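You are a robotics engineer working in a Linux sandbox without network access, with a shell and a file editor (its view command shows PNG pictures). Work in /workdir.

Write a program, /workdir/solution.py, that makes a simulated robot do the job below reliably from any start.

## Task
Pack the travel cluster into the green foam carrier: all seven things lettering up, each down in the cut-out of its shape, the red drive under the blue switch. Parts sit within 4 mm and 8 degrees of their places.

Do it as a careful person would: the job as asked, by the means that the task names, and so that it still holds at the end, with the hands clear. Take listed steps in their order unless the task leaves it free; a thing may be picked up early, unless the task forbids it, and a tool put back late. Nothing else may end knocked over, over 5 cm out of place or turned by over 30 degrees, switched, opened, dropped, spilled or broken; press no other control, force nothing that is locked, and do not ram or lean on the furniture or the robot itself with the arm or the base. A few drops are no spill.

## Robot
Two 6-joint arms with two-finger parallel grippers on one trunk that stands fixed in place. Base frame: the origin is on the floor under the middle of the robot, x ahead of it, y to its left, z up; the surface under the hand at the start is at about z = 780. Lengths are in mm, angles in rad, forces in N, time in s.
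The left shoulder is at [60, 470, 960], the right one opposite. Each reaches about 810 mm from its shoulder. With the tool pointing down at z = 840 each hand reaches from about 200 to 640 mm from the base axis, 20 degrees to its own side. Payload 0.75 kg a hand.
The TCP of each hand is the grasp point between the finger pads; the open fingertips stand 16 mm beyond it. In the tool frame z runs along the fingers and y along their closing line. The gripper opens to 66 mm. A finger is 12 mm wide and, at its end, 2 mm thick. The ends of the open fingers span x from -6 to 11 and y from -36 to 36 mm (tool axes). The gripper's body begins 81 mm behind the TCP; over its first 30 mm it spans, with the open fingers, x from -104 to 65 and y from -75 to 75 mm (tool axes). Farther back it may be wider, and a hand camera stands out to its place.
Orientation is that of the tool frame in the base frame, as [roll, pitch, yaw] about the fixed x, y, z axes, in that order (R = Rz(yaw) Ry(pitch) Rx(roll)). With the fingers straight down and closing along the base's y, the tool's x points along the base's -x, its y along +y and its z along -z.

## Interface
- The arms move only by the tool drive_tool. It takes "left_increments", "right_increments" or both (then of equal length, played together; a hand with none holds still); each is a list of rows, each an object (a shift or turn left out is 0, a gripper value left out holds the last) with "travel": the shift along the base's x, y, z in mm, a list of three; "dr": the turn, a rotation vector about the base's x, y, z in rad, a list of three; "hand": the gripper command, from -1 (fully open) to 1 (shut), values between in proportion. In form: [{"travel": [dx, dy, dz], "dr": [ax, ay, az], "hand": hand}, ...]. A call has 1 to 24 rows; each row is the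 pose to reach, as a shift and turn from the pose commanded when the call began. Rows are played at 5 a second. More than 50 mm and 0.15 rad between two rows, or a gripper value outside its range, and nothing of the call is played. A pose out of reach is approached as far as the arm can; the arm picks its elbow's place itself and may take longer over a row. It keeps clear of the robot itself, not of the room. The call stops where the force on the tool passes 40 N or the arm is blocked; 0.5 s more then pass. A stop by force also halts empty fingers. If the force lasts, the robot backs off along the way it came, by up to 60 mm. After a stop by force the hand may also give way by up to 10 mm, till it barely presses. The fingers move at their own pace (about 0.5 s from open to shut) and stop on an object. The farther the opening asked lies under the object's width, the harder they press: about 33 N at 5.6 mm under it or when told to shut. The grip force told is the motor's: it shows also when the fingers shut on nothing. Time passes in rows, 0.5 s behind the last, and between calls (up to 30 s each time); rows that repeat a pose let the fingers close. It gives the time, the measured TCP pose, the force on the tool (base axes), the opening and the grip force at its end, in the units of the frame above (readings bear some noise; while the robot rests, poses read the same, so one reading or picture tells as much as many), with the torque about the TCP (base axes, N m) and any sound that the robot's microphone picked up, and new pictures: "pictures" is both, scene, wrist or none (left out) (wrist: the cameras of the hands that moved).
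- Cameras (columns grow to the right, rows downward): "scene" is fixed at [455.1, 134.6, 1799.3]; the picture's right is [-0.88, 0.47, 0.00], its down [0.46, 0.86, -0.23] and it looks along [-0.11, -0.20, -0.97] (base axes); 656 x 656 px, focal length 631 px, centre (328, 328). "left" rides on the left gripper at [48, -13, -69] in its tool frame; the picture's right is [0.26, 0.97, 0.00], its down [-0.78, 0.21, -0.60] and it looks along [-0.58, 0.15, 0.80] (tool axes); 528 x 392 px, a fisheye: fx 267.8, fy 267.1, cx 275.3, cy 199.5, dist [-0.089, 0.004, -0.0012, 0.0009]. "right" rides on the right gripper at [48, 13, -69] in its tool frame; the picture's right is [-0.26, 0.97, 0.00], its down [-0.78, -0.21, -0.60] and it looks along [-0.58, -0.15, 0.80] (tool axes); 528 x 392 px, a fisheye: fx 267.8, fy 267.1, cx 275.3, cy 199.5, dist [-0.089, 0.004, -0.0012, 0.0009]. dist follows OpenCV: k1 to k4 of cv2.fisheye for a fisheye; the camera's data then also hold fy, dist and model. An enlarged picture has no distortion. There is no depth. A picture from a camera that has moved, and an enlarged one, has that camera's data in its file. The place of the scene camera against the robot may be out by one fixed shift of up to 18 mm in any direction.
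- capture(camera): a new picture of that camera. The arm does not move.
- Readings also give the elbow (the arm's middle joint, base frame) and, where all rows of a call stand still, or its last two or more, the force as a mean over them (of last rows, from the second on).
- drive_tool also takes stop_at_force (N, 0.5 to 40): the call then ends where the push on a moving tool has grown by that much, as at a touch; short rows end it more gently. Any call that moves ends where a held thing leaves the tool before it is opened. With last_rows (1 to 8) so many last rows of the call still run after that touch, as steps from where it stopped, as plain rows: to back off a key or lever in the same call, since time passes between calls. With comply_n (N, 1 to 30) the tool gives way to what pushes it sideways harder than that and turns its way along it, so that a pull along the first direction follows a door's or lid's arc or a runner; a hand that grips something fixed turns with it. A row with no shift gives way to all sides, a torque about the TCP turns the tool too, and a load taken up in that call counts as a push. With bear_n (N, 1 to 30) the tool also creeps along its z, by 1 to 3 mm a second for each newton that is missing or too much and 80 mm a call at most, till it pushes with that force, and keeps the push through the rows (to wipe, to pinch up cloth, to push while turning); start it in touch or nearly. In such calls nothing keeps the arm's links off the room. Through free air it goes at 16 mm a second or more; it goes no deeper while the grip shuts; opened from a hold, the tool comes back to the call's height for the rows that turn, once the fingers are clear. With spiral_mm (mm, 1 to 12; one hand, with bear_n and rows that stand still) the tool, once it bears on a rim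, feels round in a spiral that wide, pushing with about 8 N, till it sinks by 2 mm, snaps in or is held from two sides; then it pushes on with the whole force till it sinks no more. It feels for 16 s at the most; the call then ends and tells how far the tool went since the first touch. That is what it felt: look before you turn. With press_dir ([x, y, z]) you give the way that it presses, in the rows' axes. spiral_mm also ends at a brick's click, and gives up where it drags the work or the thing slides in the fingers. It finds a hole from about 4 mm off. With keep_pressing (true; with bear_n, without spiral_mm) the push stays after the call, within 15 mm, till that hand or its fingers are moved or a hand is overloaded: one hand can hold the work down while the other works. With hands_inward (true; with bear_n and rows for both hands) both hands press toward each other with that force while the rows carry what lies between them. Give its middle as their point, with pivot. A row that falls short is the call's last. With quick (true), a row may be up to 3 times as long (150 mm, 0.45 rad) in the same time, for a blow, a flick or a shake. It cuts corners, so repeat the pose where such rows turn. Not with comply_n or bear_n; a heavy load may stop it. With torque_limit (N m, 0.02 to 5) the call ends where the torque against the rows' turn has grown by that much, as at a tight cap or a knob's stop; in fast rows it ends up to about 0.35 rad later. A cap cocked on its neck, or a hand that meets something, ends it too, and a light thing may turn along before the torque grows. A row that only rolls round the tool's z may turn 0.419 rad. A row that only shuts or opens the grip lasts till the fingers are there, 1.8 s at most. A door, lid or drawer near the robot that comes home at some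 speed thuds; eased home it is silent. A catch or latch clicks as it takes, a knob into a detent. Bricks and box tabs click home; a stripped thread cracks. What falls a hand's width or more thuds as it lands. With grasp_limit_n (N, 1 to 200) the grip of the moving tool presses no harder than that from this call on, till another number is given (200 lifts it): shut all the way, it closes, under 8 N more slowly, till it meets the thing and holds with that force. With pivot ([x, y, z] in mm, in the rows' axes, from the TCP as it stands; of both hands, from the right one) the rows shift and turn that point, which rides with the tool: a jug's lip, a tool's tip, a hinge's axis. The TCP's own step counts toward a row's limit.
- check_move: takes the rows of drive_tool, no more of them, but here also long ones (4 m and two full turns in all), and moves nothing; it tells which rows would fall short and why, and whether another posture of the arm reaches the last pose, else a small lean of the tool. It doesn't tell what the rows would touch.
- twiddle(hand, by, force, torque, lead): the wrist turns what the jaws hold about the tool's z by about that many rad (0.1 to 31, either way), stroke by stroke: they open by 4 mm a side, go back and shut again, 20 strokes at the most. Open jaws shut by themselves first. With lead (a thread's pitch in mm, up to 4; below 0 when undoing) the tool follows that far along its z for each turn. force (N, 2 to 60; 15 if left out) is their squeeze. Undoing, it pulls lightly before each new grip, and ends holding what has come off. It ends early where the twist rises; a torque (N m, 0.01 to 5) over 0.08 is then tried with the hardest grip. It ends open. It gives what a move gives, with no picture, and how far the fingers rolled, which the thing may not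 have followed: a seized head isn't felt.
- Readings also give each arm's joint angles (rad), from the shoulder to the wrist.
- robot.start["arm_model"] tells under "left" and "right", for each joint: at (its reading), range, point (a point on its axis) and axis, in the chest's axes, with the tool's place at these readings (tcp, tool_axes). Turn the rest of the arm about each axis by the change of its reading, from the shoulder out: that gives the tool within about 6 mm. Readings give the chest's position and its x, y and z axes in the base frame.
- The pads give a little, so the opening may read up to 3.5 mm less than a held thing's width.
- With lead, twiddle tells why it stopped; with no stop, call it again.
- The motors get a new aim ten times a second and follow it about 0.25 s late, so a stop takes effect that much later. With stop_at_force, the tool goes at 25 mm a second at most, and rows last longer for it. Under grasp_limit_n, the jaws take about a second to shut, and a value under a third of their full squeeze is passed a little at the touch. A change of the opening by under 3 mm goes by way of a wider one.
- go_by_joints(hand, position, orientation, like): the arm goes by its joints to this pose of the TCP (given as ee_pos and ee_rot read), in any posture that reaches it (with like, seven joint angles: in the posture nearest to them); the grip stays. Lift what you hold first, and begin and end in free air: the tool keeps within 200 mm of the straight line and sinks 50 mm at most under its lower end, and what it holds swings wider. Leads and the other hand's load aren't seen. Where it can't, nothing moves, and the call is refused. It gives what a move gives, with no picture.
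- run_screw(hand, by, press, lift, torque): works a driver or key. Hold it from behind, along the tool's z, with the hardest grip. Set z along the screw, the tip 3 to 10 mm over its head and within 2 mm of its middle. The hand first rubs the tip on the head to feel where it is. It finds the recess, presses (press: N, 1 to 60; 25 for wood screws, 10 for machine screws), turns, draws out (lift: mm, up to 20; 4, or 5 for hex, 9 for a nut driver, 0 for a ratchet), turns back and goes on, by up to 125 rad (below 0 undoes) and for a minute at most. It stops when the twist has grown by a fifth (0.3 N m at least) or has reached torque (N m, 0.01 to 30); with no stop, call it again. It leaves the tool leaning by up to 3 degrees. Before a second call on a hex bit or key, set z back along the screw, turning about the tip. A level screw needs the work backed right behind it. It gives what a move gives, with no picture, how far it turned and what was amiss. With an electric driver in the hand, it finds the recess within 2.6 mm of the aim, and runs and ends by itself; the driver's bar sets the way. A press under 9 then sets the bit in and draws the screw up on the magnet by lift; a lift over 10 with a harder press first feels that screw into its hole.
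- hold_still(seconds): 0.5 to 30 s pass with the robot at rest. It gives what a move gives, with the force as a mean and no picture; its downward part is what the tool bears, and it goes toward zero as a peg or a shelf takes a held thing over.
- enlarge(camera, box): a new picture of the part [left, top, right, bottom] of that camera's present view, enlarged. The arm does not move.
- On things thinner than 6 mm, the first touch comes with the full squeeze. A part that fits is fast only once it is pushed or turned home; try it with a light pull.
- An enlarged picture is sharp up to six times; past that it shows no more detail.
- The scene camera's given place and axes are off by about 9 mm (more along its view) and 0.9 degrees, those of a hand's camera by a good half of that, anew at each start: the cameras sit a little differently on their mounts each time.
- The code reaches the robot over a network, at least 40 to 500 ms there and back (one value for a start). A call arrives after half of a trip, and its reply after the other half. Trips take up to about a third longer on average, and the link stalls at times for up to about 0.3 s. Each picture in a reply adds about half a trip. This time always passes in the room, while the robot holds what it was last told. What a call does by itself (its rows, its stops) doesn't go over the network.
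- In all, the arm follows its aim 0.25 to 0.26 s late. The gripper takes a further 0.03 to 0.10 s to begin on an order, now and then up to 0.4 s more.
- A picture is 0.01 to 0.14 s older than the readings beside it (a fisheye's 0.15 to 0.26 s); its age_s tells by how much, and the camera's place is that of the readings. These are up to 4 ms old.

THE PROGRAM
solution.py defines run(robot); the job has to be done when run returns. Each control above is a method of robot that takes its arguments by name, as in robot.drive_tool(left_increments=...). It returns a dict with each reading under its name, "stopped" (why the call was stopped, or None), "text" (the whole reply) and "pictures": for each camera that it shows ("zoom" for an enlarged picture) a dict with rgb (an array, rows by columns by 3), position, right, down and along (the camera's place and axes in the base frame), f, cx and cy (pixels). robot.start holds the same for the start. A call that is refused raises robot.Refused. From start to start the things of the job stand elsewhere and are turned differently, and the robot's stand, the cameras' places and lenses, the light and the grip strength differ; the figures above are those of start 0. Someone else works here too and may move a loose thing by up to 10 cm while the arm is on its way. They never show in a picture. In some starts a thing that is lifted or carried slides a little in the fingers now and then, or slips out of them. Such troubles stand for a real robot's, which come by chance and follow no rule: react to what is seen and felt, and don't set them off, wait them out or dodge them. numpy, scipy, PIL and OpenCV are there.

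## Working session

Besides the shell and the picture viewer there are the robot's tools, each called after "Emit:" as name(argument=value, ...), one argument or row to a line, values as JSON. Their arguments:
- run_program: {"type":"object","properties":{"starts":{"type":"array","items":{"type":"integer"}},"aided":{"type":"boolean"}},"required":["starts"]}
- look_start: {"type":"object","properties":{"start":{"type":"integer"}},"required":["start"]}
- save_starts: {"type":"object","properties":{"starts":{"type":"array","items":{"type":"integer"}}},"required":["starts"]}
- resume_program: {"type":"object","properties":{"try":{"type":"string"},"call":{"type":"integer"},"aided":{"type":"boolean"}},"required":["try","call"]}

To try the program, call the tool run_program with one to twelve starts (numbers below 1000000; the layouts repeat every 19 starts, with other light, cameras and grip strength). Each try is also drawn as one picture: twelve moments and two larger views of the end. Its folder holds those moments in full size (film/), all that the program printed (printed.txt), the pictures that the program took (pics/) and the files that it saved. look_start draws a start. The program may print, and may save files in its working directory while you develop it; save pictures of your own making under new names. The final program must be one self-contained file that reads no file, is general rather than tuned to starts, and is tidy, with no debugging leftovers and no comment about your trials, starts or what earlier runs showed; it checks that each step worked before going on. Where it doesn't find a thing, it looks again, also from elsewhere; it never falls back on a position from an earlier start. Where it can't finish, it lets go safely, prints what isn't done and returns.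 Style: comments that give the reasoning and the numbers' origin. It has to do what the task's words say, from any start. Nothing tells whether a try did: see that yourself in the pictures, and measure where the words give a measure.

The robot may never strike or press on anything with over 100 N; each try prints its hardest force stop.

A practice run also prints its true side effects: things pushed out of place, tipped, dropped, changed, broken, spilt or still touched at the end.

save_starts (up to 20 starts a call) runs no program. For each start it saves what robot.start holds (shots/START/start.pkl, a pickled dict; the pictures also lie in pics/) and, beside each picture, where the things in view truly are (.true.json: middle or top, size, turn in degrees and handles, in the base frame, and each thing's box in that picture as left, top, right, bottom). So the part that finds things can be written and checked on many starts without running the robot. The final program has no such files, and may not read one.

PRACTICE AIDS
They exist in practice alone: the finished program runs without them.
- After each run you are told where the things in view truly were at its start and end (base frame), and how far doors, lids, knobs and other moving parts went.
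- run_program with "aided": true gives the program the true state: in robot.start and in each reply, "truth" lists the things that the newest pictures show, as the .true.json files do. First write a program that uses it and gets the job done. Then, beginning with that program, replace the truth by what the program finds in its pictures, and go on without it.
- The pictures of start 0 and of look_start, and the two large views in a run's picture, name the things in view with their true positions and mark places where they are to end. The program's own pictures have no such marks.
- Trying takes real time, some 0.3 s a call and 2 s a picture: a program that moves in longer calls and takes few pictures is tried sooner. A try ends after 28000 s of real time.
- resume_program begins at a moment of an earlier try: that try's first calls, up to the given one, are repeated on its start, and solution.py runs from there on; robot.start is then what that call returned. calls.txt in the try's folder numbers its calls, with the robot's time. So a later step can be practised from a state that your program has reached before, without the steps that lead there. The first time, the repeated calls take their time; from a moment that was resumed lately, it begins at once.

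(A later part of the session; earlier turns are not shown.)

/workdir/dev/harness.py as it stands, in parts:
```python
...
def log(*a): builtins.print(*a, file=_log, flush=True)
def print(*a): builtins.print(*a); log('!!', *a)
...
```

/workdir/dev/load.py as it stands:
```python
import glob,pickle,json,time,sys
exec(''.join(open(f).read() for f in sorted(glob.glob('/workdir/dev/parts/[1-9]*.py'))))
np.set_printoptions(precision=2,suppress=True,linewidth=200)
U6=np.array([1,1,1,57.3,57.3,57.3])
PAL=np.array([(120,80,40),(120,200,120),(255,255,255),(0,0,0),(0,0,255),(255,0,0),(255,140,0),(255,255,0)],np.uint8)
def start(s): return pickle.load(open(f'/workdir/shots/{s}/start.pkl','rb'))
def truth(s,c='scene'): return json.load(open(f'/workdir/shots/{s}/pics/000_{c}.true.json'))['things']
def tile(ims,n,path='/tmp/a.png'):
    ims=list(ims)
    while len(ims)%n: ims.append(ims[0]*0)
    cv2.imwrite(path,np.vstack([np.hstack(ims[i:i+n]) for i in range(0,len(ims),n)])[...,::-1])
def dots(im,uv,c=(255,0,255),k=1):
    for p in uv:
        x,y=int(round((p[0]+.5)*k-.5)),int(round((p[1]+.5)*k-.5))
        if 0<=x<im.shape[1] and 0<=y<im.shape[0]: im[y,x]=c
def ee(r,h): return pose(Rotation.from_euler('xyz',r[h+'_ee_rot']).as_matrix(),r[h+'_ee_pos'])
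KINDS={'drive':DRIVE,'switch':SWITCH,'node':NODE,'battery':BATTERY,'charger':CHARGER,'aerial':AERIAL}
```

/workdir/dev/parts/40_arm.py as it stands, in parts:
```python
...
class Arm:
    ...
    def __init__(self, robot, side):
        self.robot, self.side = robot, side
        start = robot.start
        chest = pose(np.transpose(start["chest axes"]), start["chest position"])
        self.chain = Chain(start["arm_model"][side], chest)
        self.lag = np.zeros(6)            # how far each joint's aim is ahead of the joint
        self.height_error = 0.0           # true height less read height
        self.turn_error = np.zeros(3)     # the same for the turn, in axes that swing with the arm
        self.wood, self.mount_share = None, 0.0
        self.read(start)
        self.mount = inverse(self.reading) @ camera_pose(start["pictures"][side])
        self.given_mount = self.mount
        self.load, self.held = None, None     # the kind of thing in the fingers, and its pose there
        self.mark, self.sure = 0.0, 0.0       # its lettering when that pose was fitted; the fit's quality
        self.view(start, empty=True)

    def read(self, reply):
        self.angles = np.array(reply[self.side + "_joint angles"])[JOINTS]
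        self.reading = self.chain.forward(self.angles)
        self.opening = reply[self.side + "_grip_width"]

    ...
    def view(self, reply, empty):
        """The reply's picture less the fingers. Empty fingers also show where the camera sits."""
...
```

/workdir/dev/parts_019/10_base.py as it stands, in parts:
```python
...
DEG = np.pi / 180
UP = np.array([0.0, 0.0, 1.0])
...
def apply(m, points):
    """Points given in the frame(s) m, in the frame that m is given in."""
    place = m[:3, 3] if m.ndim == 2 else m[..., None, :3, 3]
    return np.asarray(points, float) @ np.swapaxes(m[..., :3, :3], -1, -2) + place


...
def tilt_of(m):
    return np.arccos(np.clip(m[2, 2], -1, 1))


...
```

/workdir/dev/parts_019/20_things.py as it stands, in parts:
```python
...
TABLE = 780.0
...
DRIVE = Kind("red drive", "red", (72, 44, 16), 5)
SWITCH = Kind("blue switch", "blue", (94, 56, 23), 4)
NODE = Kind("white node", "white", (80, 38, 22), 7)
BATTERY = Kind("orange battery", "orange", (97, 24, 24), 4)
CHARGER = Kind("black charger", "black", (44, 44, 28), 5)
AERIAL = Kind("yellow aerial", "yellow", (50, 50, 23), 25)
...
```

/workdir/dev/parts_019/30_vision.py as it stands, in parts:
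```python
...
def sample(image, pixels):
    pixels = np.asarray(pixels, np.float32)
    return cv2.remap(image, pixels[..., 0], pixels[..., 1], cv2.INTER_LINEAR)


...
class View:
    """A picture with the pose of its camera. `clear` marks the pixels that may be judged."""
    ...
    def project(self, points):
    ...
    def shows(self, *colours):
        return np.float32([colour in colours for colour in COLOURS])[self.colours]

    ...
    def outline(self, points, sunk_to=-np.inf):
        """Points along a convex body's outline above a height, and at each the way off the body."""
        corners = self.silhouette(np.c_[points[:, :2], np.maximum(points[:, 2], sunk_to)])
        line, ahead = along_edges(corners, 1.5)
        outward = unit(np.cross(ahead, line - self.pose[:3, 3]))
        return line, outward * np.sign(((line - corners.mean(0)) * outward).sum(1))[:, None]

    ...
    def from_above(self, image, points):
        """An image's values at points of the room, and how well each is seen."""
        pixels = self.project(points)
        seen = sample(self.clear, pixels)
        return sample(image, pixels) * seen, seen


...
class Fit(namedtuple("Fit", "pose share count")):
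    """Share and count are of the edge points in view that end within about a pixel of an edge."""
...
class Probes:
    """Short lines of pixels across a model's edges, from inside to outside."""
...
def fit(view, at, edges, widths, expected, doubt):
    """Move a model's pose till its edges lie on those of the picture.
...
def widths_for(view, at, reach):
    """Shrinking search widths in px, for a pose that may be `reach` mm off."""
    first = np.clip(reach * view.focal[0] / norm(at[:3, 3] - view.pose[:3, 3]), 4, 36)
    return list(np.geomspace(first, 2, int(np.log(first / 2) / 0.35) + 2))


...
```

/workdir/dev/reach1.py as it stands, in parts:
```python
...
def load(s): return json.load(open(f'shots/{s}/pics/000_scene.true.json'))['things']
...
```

View /tmp/a.png

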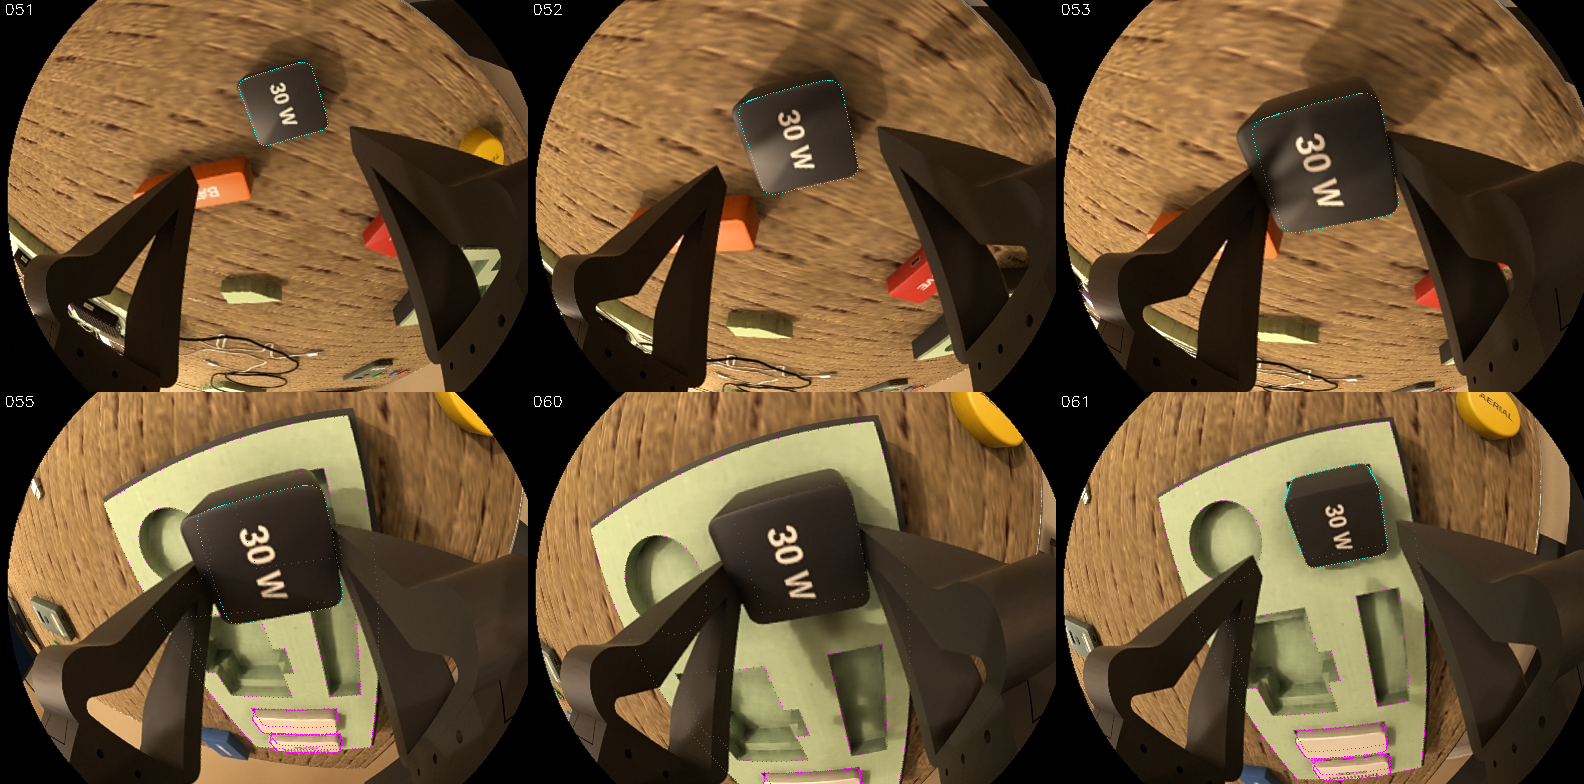

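```bash
cd /workdir/dev; cat e_still.py | head -20; cat > e_tone.py <<'EOF'
exec(open('load.py').read())
def loadview(f):
    d,fits=pickle.load(open(f,'rb'))
    pic=dict(rgb=d['rgb'],f=d['focal'][0],fy=d['focal'][1],cx=d['centre'][0],cy=d['centre'][1],dist=d['bend'])
    return View(pic,d['pose'],d['wood']),fits
if __name__=='__main__':
    ims=[]
    for n in ('052','053','055'):
        v,fits=loadview(f'../runs/020_start83/dbg/{n}.pkl')
        ims+=[cv2.resize(np.uint8(255*(v.rgb[50:250,160:420]/255)**0.6),None,fx=2,fy=2),cv2.resize(PAL[v.colours][50:250,160:420],None,fx=2,fy=2,interpolation=0)]
        if n!='055':
            x=260 if n=='052' else 250
            for y in range(66,112,3): print(n,y,v.tone[y,x-1:x+2].mean(0),v.rgb[y,x])
    tile(ims,2)
EOF
python3 e_tone.py
```

```text
import sys, pickle, glob, re
from load import *
K={k.name:k for k in (DRIVE,SWITCH,NODE,BATTERY,CHARGER,AERIAL)}
def loadview(f):
    d,fits=pickle.load(open(f,'rb'))
    pic=dict(rgb=d['rgb'],f=d['focal'][0],fy=d['focal'][1],cx=d['centre'][0],cy=d['centre'][1],dist=d['bend'])
    return View(pic,d['pose'],d['wood']),fits
def lettering(view,kind,at):
    points=grid((0,0),50,0.5,kind.height).reshape(-1,3)
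    points=points[(np.abs(points[:,:2])<kind.size[:2]/2-4).all(1)&(~np.array(kind.round)|(norm(points[:,:2])<kind.width/2-4))]
    g=np.sqrt(view.light.mean(2))
    detail=cv2.GaussianBlur(g,(0,0),1)-cv2.GaussianBlur(g,(0,0),3)
    return unit(sample(detail,view.project(apply(at,points))[None])[0])
if __name__=='__main__':
  run=sys.argv[1]; ref=None
  for line in open(run+'/log.txt'):
    if line.startswith('=='): print(line.strip()); ref=None; closed=False
    m=re.search(r'open ([\d.]+)',line)
    if m: op=float(m[1])
    m=re.match(r'\s+#(\d+) W (\w+ \w+) at',line)
052 66 [ 0.03 -0.03 -0.36] [92 65 37]
052 69 [ 0.02 -0.04 -0.46] [83 59 34]
052 72 [ 0.02 -0.06 -0.67] [64 45 24]
052 75 [ 0.03 -0.05 -0.71] [63 44 24]
052 78 [ 0.04 -0.06 -0.83] [54 38 19]
052 81 [ 0.03 -0.04 -0.88] [52 36 19]
052 84 [ 0.04 -0.04 -0.96] [49 33 18]
052 87 [ 0.06 -0.   -1.04] [43 28 15]
052 90 [-0.06  0.22 -0.56] [69 54 41]
052 93 [-0.08  0.25 -0.73] [54 42 33]
052 96 [-0.09  0.26 -0.76] [53 42 33]
052 99 [-0.1   0.25 -0.79] [49 40 31]
052 102 [-0.09  0.25 -0.82] [50 40 31]
052 105 [-0.1   0.25 -0.83] [47 38 29]
052 108 [-0.09  0.25 -0.87] [46 36 28]
052 111 [-0.08  0.26 -0.89] [46 37 30]
053 66 [ 0.04 -0.04 -0.13] [120  84  48]
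053 69 [ 0.04 -0.05 -0.19] [111  78  44]
053 72 [ 0.04 -0.04 -0.14] [116  81  47]
053 75 [ 0.03  0.   -0.01] [133  95  57]
053 78 [ 0.05 -0.02 -0.18] [113  78  46]
053 81 [ 0.03  0.01 -0.17] [115  82  51]
053 84 [ 0.02  0.01 -0.14] [117  84  51]
053 87 [ 0.01  0.04 -0.09] [126  92  59]
053 90 [ 0.06 -0.05 -0.63] [71 48 26]
053 93 [ 0.03 -0.01 -0.71] [63 44 25]
053 96 [ 0.02 -0.01 -0.76] [60 42 24]
053 99 [ 0.04  0.01 -0.83] [56 38 22]
053 102 [ 0.03  0.01 -0.87] [53 37 21]
053 105 [-0.01  0.09 -0.82] [52 37 23]
053 108 [-0.08  0.24 -0.6 ] [63 50 38]
053 111 [-0.09  0.26 -0.67] [58 46 37]
```

View /tmp/a.png

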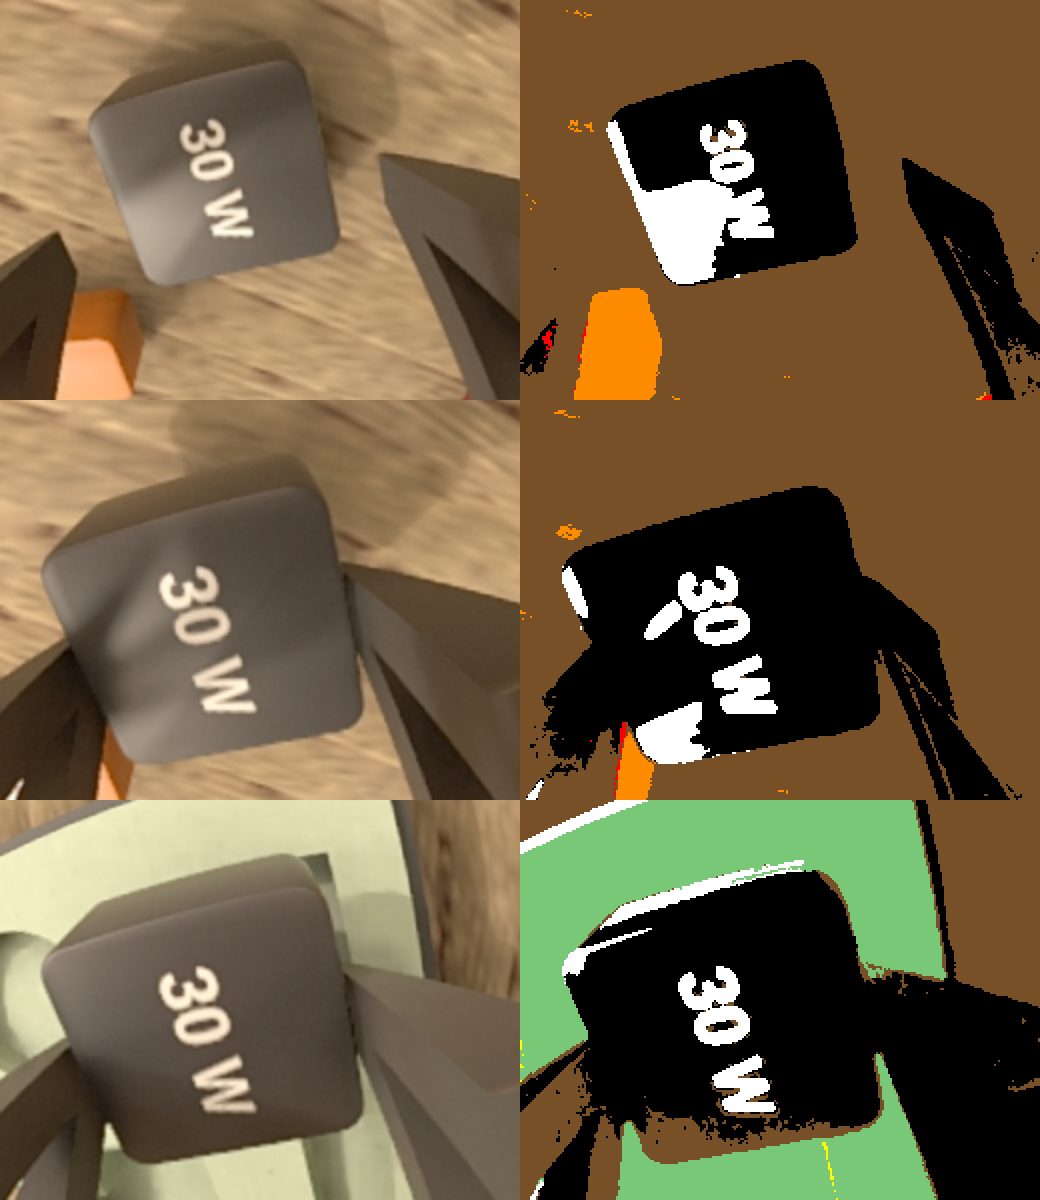

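```bash
cd /workdir/dev; cat > e_top.py <<'EOF'
from e_tone import *
import re,collections
K={k.name:k for k in (DRIVE,SWITCH,NODE,BATTERY,CHARGER,AERIAL)}
def cases(pat):
    for run in sorted(glob.glob(f'../runs/{pat}')):
        if not glob.glob(run+'/dbg/*.pkl'): continue
        state=None
        for line in open(run+'/log.txt'):
            if line.startswith('=='): state=0
            if line.startswith('  survey'): state=None
            m=re.match(r'\s+#(\d+) W (\w+ \w+) at',line)
            if m and state is not None and m[2] in K:
                yield run,int(m[1]),K[m[2]],state; state+=1
def get(run,n,kind):
    v,fits=loadview(f'{run}/dbg/{n:03d}.pkl')
    f=[f for f in fits if f[0]==kind.name][0]
    v.clear=np.unpackbits(f[4])[:v.clear.size].reshape(v.clear.shape).astype(np.float32)
    return v,f
def fit_top(view,kind,at,doubt,sunk_to=-np.inf):
    top=kind.hull[kind.hull[:,2]>kind.height-2]
    def edges(at):
        yield *view.outline(apply(at, top), sunk_to), partial(Probes.colour_edges, colour=kind.colour), 0
    return fit(view, at, edges, widths_for(view, at, 1.5 * doubt[0]), at, doubt)
if __name__=='__main__':
    R=collections.defaultdict(list)
    for pat in sys.argv[1:]:
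      for run,n,kind,st in cases(pat):
        if st>2: continue
        try: v,f=get(run,n,kind)
        except Exception as e: continue
        if st<2 and f[1][2,3]>790: continue
        a=Fit(*f[5]); b=fit_top(v,kind,f[1],f[2],f[3])
        R[kind.name,st].append((tilt_of(a.pose)/DEG,a.quality,tilt_of(b.pose)/DEG,b.quality))
        if kind is CHARGER or (b.quality>a.quality+.03) or (st<2 and tilt_of(a.pose)>5*DEG): print(run[8:],n,kind.name,st,np.array(R[kind.name,st][-1]), (b.pose-a.pose)[:3,3].round(1))
    for k,r in sorted(R.items()):
        r=np.array(r); c=np.where(r[:,3]>r[:,1],r[:,2],r[:,0]); print(k,len(r),'full',np.percentile(r[:,0],[50,90,100]),'top',np.percentile(r[:,2],[50,90,100]),'best',np.percentile(c,[50,90,100]))
EOF
python3 e_top.py '019*' '020*' 2>&1 | cut -c1-130 | tail -110
```

```text
019_start61 32 black charger 0 [10.2   0.73  2.28  1.  ] [-7.6  0.8  6.1]
019_start61 32 black charger 1 [10.2   0.73  2.28  1.  ] [-7.6  0.8  6.1]
019_start61 33 black charger 2 [0.42 0.76 0.5  0.97] [ 0.1 -0.1 -0. ]
019_start61 36 black charger 0 [0.36 0.94 0.36 0.94] [0. 0. 0.]
019_start61 37 black charger 1 [0.2  0.99 0.2  0.99] [0. 0. 0.]
019_start61 38 black charger 2 [0.46 0.99 0.46 0.99] [0. 0. 0.]
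019_start62 39 black charger 0 [0.57 1.   0.57 1.  ] [0. 0. 0.]
019_start62 40 black charger 1 [0.24 0.99 0.24 0.99] [0. 0. 0.]
019_start62 41 black charger 2 [1. 1. 1. 1.] [0. 0. 0.]
019_start64 39 red drive 0 [1.32 0.96 2.07 1.  ] [-0.6 -0.8  0.8]
019_start64 47 black charger 0 [0.74 0.99 1.3  0.98] [ 0.4  0.5 -0.6]
019_start64 48 black charger 1 [1.54 0.99 1.38 0.97] [ 0.5  0.3 -0.4]
019_start64 49 black charger 2 [2.19 0.98 2.11 0.94] [ 0.4  0.1 -0.3]
019_start65 35 black charger 0 [1.17 1.   1.17 1.  ] [-0. -0.  0.]
019_start65 36 black charger 1 [0.77 0.99 1.29 0.99] [-0.2 -0.6 -0.2]
019_start65 37 black charger 2 [1.07 0.95 1.3  0.96] [-0.1 -0.1  0.2]
019_start66 50 black charger 0 [9.37 0.85 1.23 0.99] [-5.8 -3.   5.8]
019_start66 51 black charger 1 [0.21 0.88 1.15 0.97] [-0.2 -0.4  0.2]
019_start66 52 black charger 2 [0.58 0.99 1.45 1.  ] [ 0.4 -0.2 -0.4]
019_start68 7 white node 0 [5.18 0.9  1.17 0.99] [-2.3 -3.7  1.8]
019_start68 47 black charger 0 [0.66 1.   0.66 1.  ] [ 0. -0. -0.]
019_start68 48 black charger 1 [2.46 0.9  1.01 0.98] [ 0.  -0.9 -0.4]
019_start68 49 black charger 2 [1.04 0.83 1.34 0.99] [ 0.4 -0.1 -0.7]
019_start69 34 black charger 0 [0.01 0.   0.01 0.  ] [0. 0. 0.]
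019_start69 34 black charger 1 [0.01 0.   0.01 0.  ] [0. 0. 0.]
019_start69 36 black charger 0 [0.39 1.   0.39 1.  ] [0. 0. 0.]
019_start69 37 black charger 1 [0.85 0.98 0.85 0.98] [0. 0. 0.]
019_start69 38 black charger 2 [1.74 1.   1.74 1.  ] [0. 0. 0.]
019_start70 5 white node 0 [7.16 0.92 0.44 1.  ] [-0.1  4.8  1.6]
019_start70 20 black charger 0 [10.7   0.88  1.16  0.97] [-6.3 -3.6  6. ]
019_start70 21 black charger 1 [1.45 0.87 0.24 0.95] [ 1.1  0.  -0.9]
019_start70 22 black charger 2 [1.79 0.92 1.09 0.89] [ 0.8  0.1 -0.7]
019_start70 32 yellow aerial 0 [2.82 0.97 2.92 1.  ] [ 0.4 -0.4 -1. ]
020_start71 21 black charger 0 [1.78 0.96 0.83 1.  ] [-0.5 -0.2 -0.4]
020_start71 22 black charger 1 [1.45 0.9  0.51 0.99] [0.2 0.2 0. ]
020_start71 23 black charger 2 [1.09 0.97 0.96 0.97] [ 0.3 -0.1 -0.5]
020_start72 20 black charger 0 [5.78 0.95 1.15 0.95] [-3.1 -0.9  2. ]
020_start72 21 black charger 1 [7.86 0.84 0.64 0.95] [-3.  -3.2  4. ]
020_start72 22 black charger 2 [1.53 0.9  5.05 0.83] [ 3.1  3.  -4. ]
020_start73 60 black charger 0 [0.38 1.   0.38 1.  ] [0. 0. 0.]
020_start73 61 black charger 1 [0.73 1.   0.73 1.  ] [0. 0. 0.]
020_start73 62 black charger 2 [0.22 0.99 0.55 0.99] [-0. -0.  0.]
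020_start74 5 white node 0 [5.84 0.93 2.25 0.98] [-2.  -1.   0.8]
020_start74 56 blue switch 2 [0.9  0.95 0.82 0.98] [-0.  -0.2  0. ]
020_start74 80 black charger 0 [1.44 0.91 0.2  0.98] [-0.6 -0.3  0.4]
020_start74 81 black charger 1 [1.32 0.95 0.96 0.98] [ 0.   0.  -0.1]
020_start74 82 black charger 2 [1.17 0.97 0.37 0.99] [ 0.3 -0.1 -0.4]
020_start74 84 black charger 0 [0.68 1.   0.67 1.  ] [-0.  0. -0.]
020_start74 85 black charger 1 [0.69 0.99 0.98 0.98] [-0.1 -0.5 -0.1]
020_start74 86 black charger 2 [0.59 0.95 1.38 0.92] [ 0.4 -0.5  0. ]
020_start75 46 white node 0 [7.05 0.92 0.26 1.  ] [-3.1  2.9  1.7]
020_start75 47 white node 1 [1.08 0.83 0.34 0.97] [ 0.4 -0.1 -0.2]
020_start75 48 white node 2 [0.74 0.75 0.25 0.92] [ 0.8 -0.3 -0.3]
020_start75 60 black charger 0 [1.35 0.97 1.35 0.97] [0. 0. 0.]
020_start75 61 black charger 1 [1.46 0.98 1.46 0.98] [0. 0. 0.]
020_start75 62 black charger 2 [1.12 0.97 0.88 0.95] [0.  0.2 0.2]
020_start80 51 black charger 0 [0.84 0.98 0.84 0.98] [0. 0. 0.]
020_start80 52 black charger 1 [1.9  0.97 2.45 0.97] [-1.2  0.1 -0. ]
020_start80 53 black charger 2 [1.21 1.   1.17 0.99] [-0.1  0.   0.1]
020_start80 56 black charger 0 [1.12 0.95 2.94 0.99] [-0.1  1.1  0.7]
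020_start80 57 black charger 1 [0.82 0.99 5.29 0.72] [-0.2  0.8  1.3]
020_start80 58 black charger 2 [0.87 0.84 9.3  0.36] [0.  0.3 1.8]
020_start81 31 red drive 0 [2.16 0.95 0.41 1.  ] [-0.9  0.1  0.7]
020_start81 78 black charger 0 [1.22 0.97 1.31 1.  ] [-0.1  0.   0.3]
020_start81 79 black charger 1 [0.6  0.9  0.45 0.97] [ 0.1 -0.2 -0.3]
020_start81 80 black charger 2 [1.88 0.96 1.36 0.99] [ 0.4 -0.2 -0.4]
020_start81 91 white node 0 [1.48 0.94 1.29 0.98] [-0.4 -0.4  0.7]
020_start83 29 white node 0 [1.   0.85 0.56 1.  ] [-0.1 -0.1  0.2]
020_start83 30 white node 1 [0.7  0.81 0.61 0.99] [-0.3 -0.1  0.2]
020_start83 31 white node 2 [0.78 0.7  0.52 0.93] [ 0.1 -0.1  0.1]
020_start83 51 black charger 0 [6.56 0.93 0.88 0.98] [-3.  -1.9  2.7]
020_start83 52 black charger 1 [10.68  0.86  2.15  0.99] [-5.5 -3.5  4.6]
020_start83 53 black charger 2 [13.84  0.86  1.77  0.94] [-6.3 -6.3  6.5]
020_start83 65 black charger 2 [5.92 0.87 3.78 0.78] [-1.1  0.7  0.9]
020_start83 100 black charger 2 [20.01  0.81 13.08  0.86] [ 1.8 -2.7 -3.4]
020_start83 148 black charger 0 [0.82 0.96 0.22 0.3 ] [-9.3 -0.5 -0.1]
020_start83 150 black charger 0 [1.73 0.99 2.45 0.99] [-1.2  0.4 -0.5]
020_start83 151 black charger 1 [0.8 1.  0.8 1. ] [0. 0. 0.]
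020_start83 152 black charger 2 [1.52 0.95 1.52 0.95] [0. 0. 0.]
('black charger', 0) 22 full [ 1.15  9.09 10.7 ] top [0.86 2.18 2.94] best [0.83 2.22 5.78]
('black charger', 1) 21 full [ 0.85  7.86 10.68] top [0.96 2.28 5.29] best [0.8  2.15 2.45]
('black charger', 2) 22 full [ 1.14  5.55 20.01] top [ 1.35  4.92 13.08] best [ 1.32  2.15 13.08]
('blue switch', 0) 21 full [0.59 2.13 2.87] top [0.59 2.13 2.87] best [0.59 2.13 2.87]
('blue switch', 1) 21 full [0.53 1.27 2.84] top [0.46 1.27 2.84] best [0.53 1.27 2.84]
('blue switch', 2) 19 full [0.75 2.01 3.15] top [0.75 2.01 3.15] best [0.75 2.01 3.15]
('orange battery', 0) 25 full [1.36 3.2  4.71] top [1.47 3.02 5.6 ] best [1.33 3.2  4.71]
('orange battery', 1) 25 full [1.18 2.63 2.83] top [1.38 4.08 4.71] best [1.18 2.56 2.72]
('orange battery', 2) 23 full [1.38 2.6  5.38] top [1.64 3.34 6.56] best [1.43 2.79 5.38]
('red drive', 0) 22 full [1.01 2.15 3.12] top [0.99 2.19 3.12] best [0.92 2.19 3.12]
('red drive', 1) 22 full [0.84 1.94 2.89] top [0.86 2.33 2.89] best [0.84 1.94 2.89]
('red drive', 2) 22 full [1.48 2.1  3.56] top [1.44 2.81 3.56] best [1.48 2.1  3.56]
('white node', 0) 49 full [0.95 2.02 7.16] top [0.8  1.79 4.35] best [0.8  1.65 2.66]
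('white node', 1) 49 full [0.93 1.65 3.34] top [0.92 1.79 4.52] best [0.92 1.65 3.34]
('white node', 2) 45 full [1.41 2.22 3.14] top [1.07 2.18 4.96] best [1.41 2.22 3.14]
('yellow aerial', 0) 18 full [0.99 1.96 2.82] top [1.6  3.1  3.25] best [0.99 1.96 2.92]
('yellow aerial', 1) 18 full [0.84 2.03 3.35] top [1.05 2.49 3.14] best [0.84 2.34 3.35]
('yellow aerial', 2) 17 full [1.4  1.62 3.16] top [2.12 3.94 5.19] best [1.4  1.62 3.16]
```

```bash
cd /workdir/dev; cat > e_edge.py <<'EOF'
from e_tone import *
ims=[]
for run in sorted(glob.glob('../runs/020*'))+sorted(glob.glob('../runs/019*'))[:4]:
    for n in range(3,8):
        v,f=loadview(f'{run}/dbg/{n:03d}.pkl')
        if v.bend is None: break
    y,x=np.meshgrid(np.arange(700,-700,-1.),np.arange(280,170,-1.))
    im=sample(v.rgb,v.project(np.dstack([x,y,x*0+TABLE])))
    for xx in (200,225,250): im[280-xx,::12]=(0,255,255)
    cv2.putText(im,run[-2:],(4,14),0,0.5,(255,255,255),1); ims.append(im)
tile(ims,1)
r=start(0); print(r['arm_model']['left']['range'])
EOF
python3 e_edge.py
```

```text
[[-3.05433, 3.05433], [-1.81514, 1.22173], [0.0, 0.0], [0.03491, 3.10669], [-3.05433, 3.05433], [-1.8326, 2.19911], [-3.05433, 3.05433]]
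```

View /tmp/a.png

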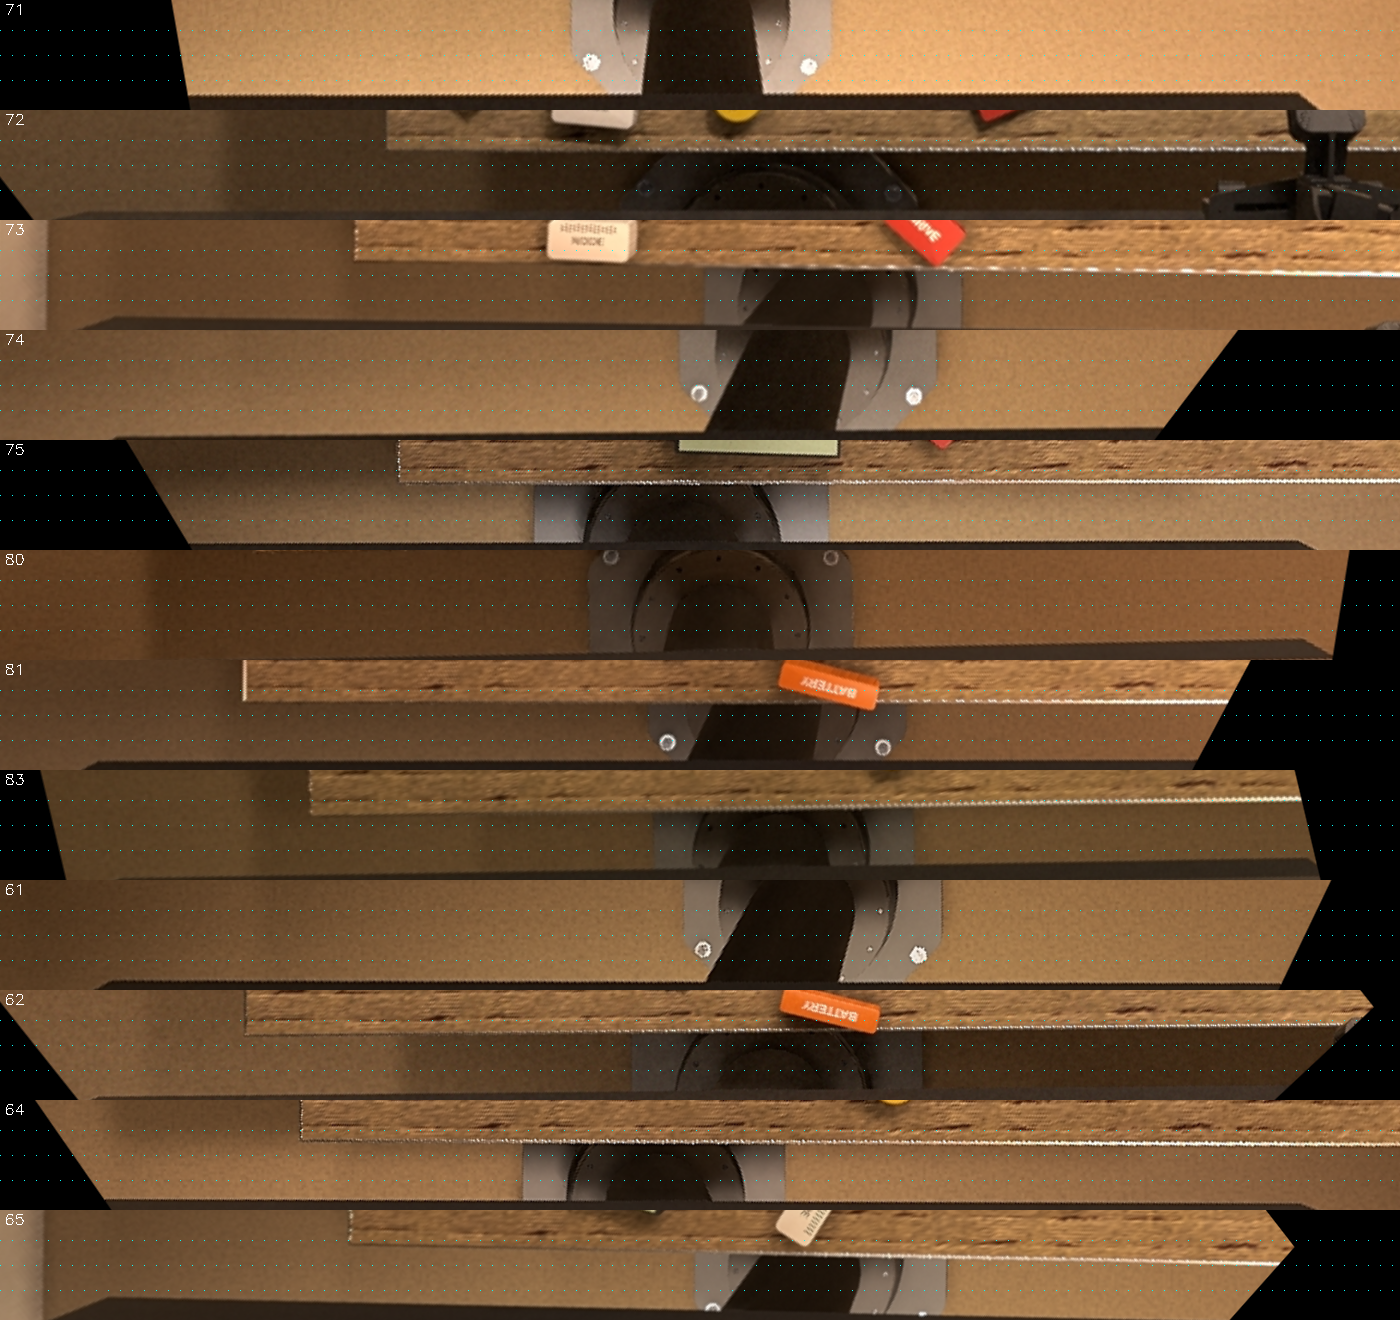

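```bash
cd /workdir/dev; cat > e_edge2.py <<'EOF'
from e_tone import *
def edge(view,middle,out,length):
    """"""
    along=np.cross(UP,out); steps=np.arange(-60,260,2.0)
    points=middle+steps[:,None,None]*out+np.arange(-length/2,length/2,2.0)[:,None]*along
    grey,seen=view.from_above(view.tone[...,2],points)
    grain=np.abs(gaussian_filter(grey,(0,0.8))-gaussian_filter(grey,(0,8)))
    grain=np.median(grain,1)
    return steps,grain
if __name__=='__main__':
  ims=[]
  for run in sorted(glob.glob('../runs/020*'))+sorted(glob.glob('../runs/019*'))+sorted(glob.glob('../runs/017*')):
    for n in range(3,8):
        v,f=loadview(f'{run}/dbg/{n:03d}.pkl')
        if v.bend is None: break
    im=np.zeros((110,3*330,3),np.uint8)
    for k,(m,o,l) in enumerate([((420,-300,TABLE),(-1,0,0),300),((420,100,TABLE),(-1,0,0),300),((500,300,TABLE),(0,1,0),300)]):
        s,g=edge(v,np.array(m,float),np.array(o,float),l)
        cv2.polylines(im,[np.int32(np.c_[k*330+s+60,105-g*1200])],False,(255,255,255)); im[105]=90
    cv2.putText(im,run[-2:],(4,14),0,0.5,(255,255,0),1); ims.append(im)
  tile(ims,2)
EOF
python3 e_edge2.py
```

```text
(no output)
```

View /tmp/a.png

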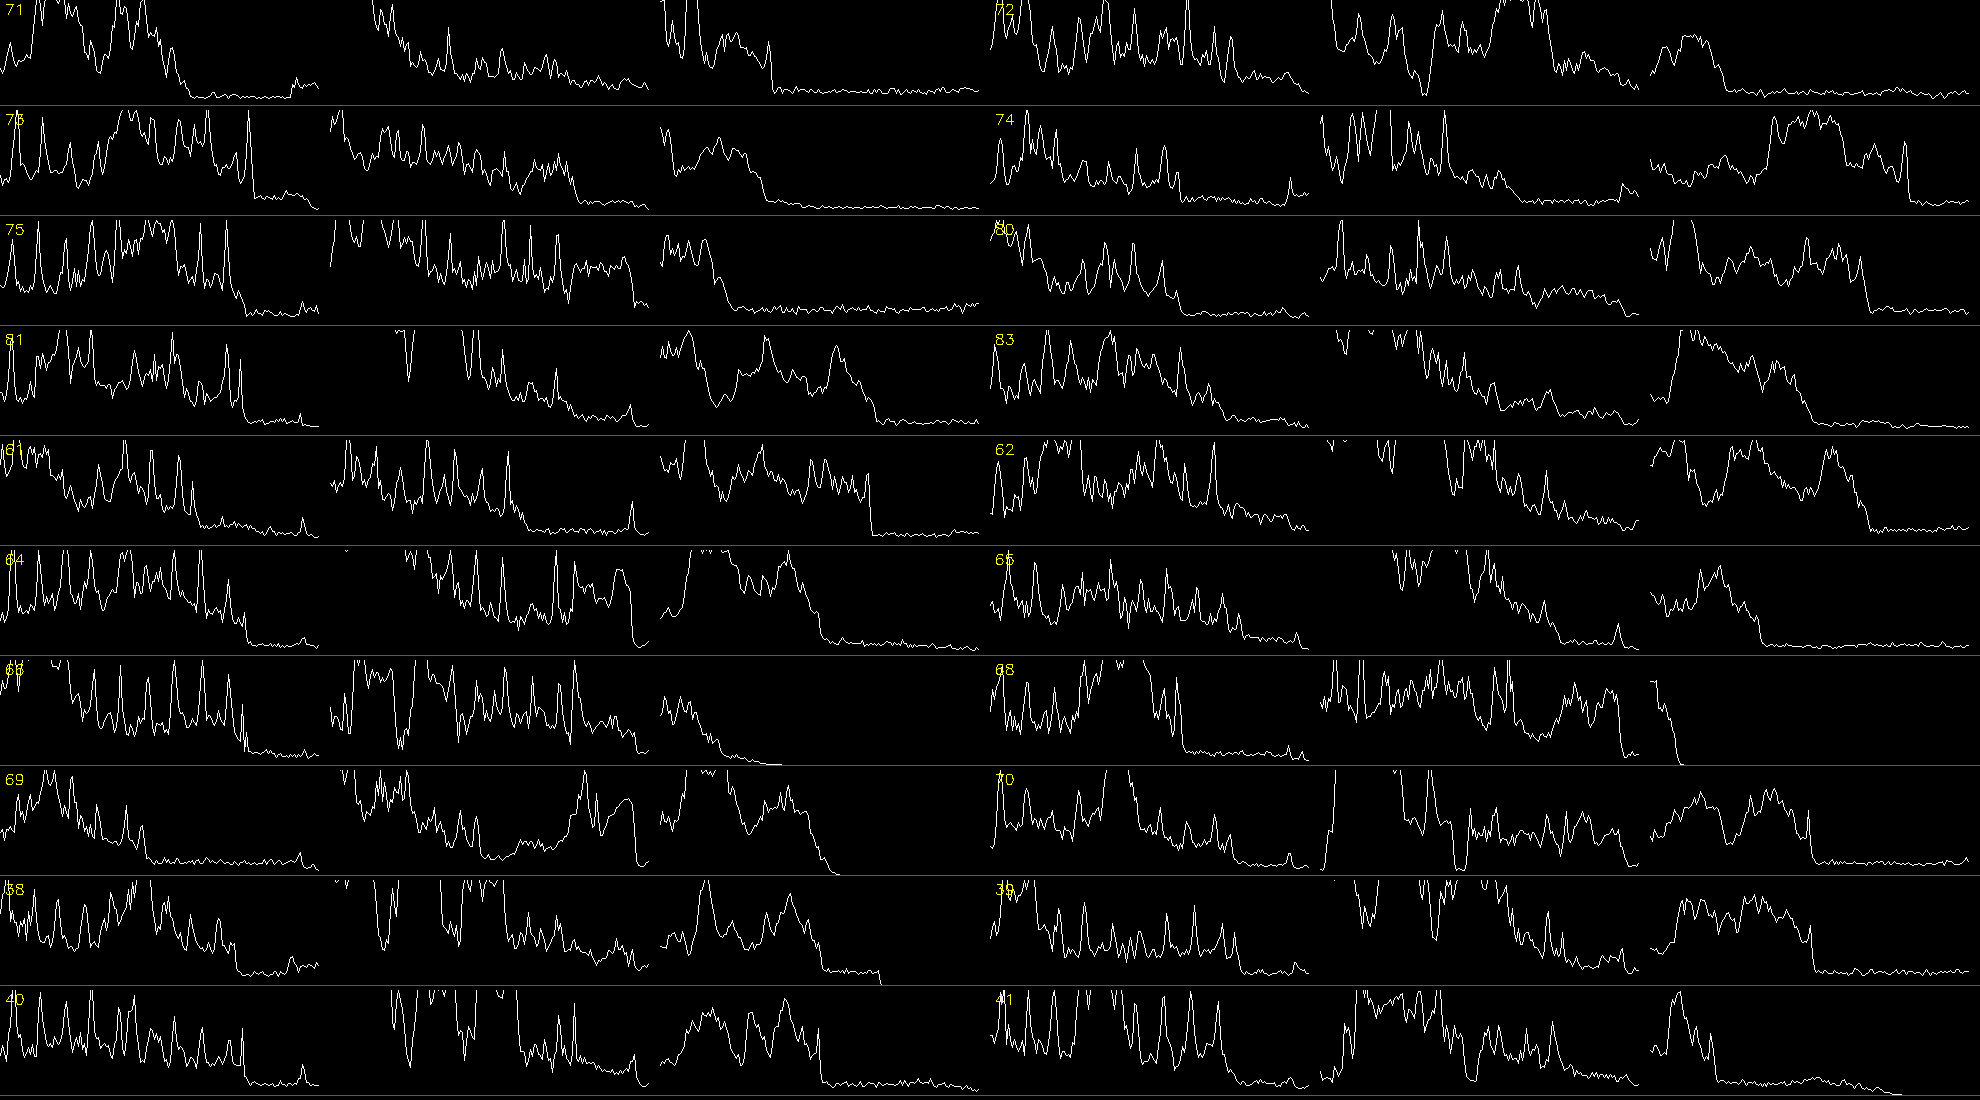

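```bash
cd /workdir/dev; cat > e_edge3.py <<'EOF'
from e_tone import *
def scenes():
  for run in sorted(glob.glob('../runs/020*'))+sorted(glob.glob('../runs/019*'))+sorted(glob.glob('../runs/017*')):
    for n in range(3,8):
        v,f=loadview(f'{run}/dbg/{n:03d}.pkl')
        if v.bend is None: break
    yield run,v
if __name__=='__main__':
  ims=[]
  for run,v in scenes():
    y,x=np.meshgrid(np.arange(620,-700,-2.),np.arange(480,160,-2.))
    P=np.dstack([x,y,x*0+TABLE])
    grey,seen=v.from_above(v.tone[...,2],P); wood=v.from_above(v.shows('wood'),P)[0]
    grain=np.abs(gaussian_filter(grey,(0.5,2.5))-gaussian_filter(grey,(2,2.5)))
    grain=gaussian_filter(np.minimum(grain,0.06),(1.5,5))*wood
    im=np.uint8(np.clip(grain*6000,0,255))[...,None].repeat(3,2).copy()
    cv2.putText(im,run[-2:],(4,14),0,0.5,(255,255,0),1); ims.append(im)
  tile(ims,3)
EOF
python3 e_edge3.py
```

```text
(no output)
```

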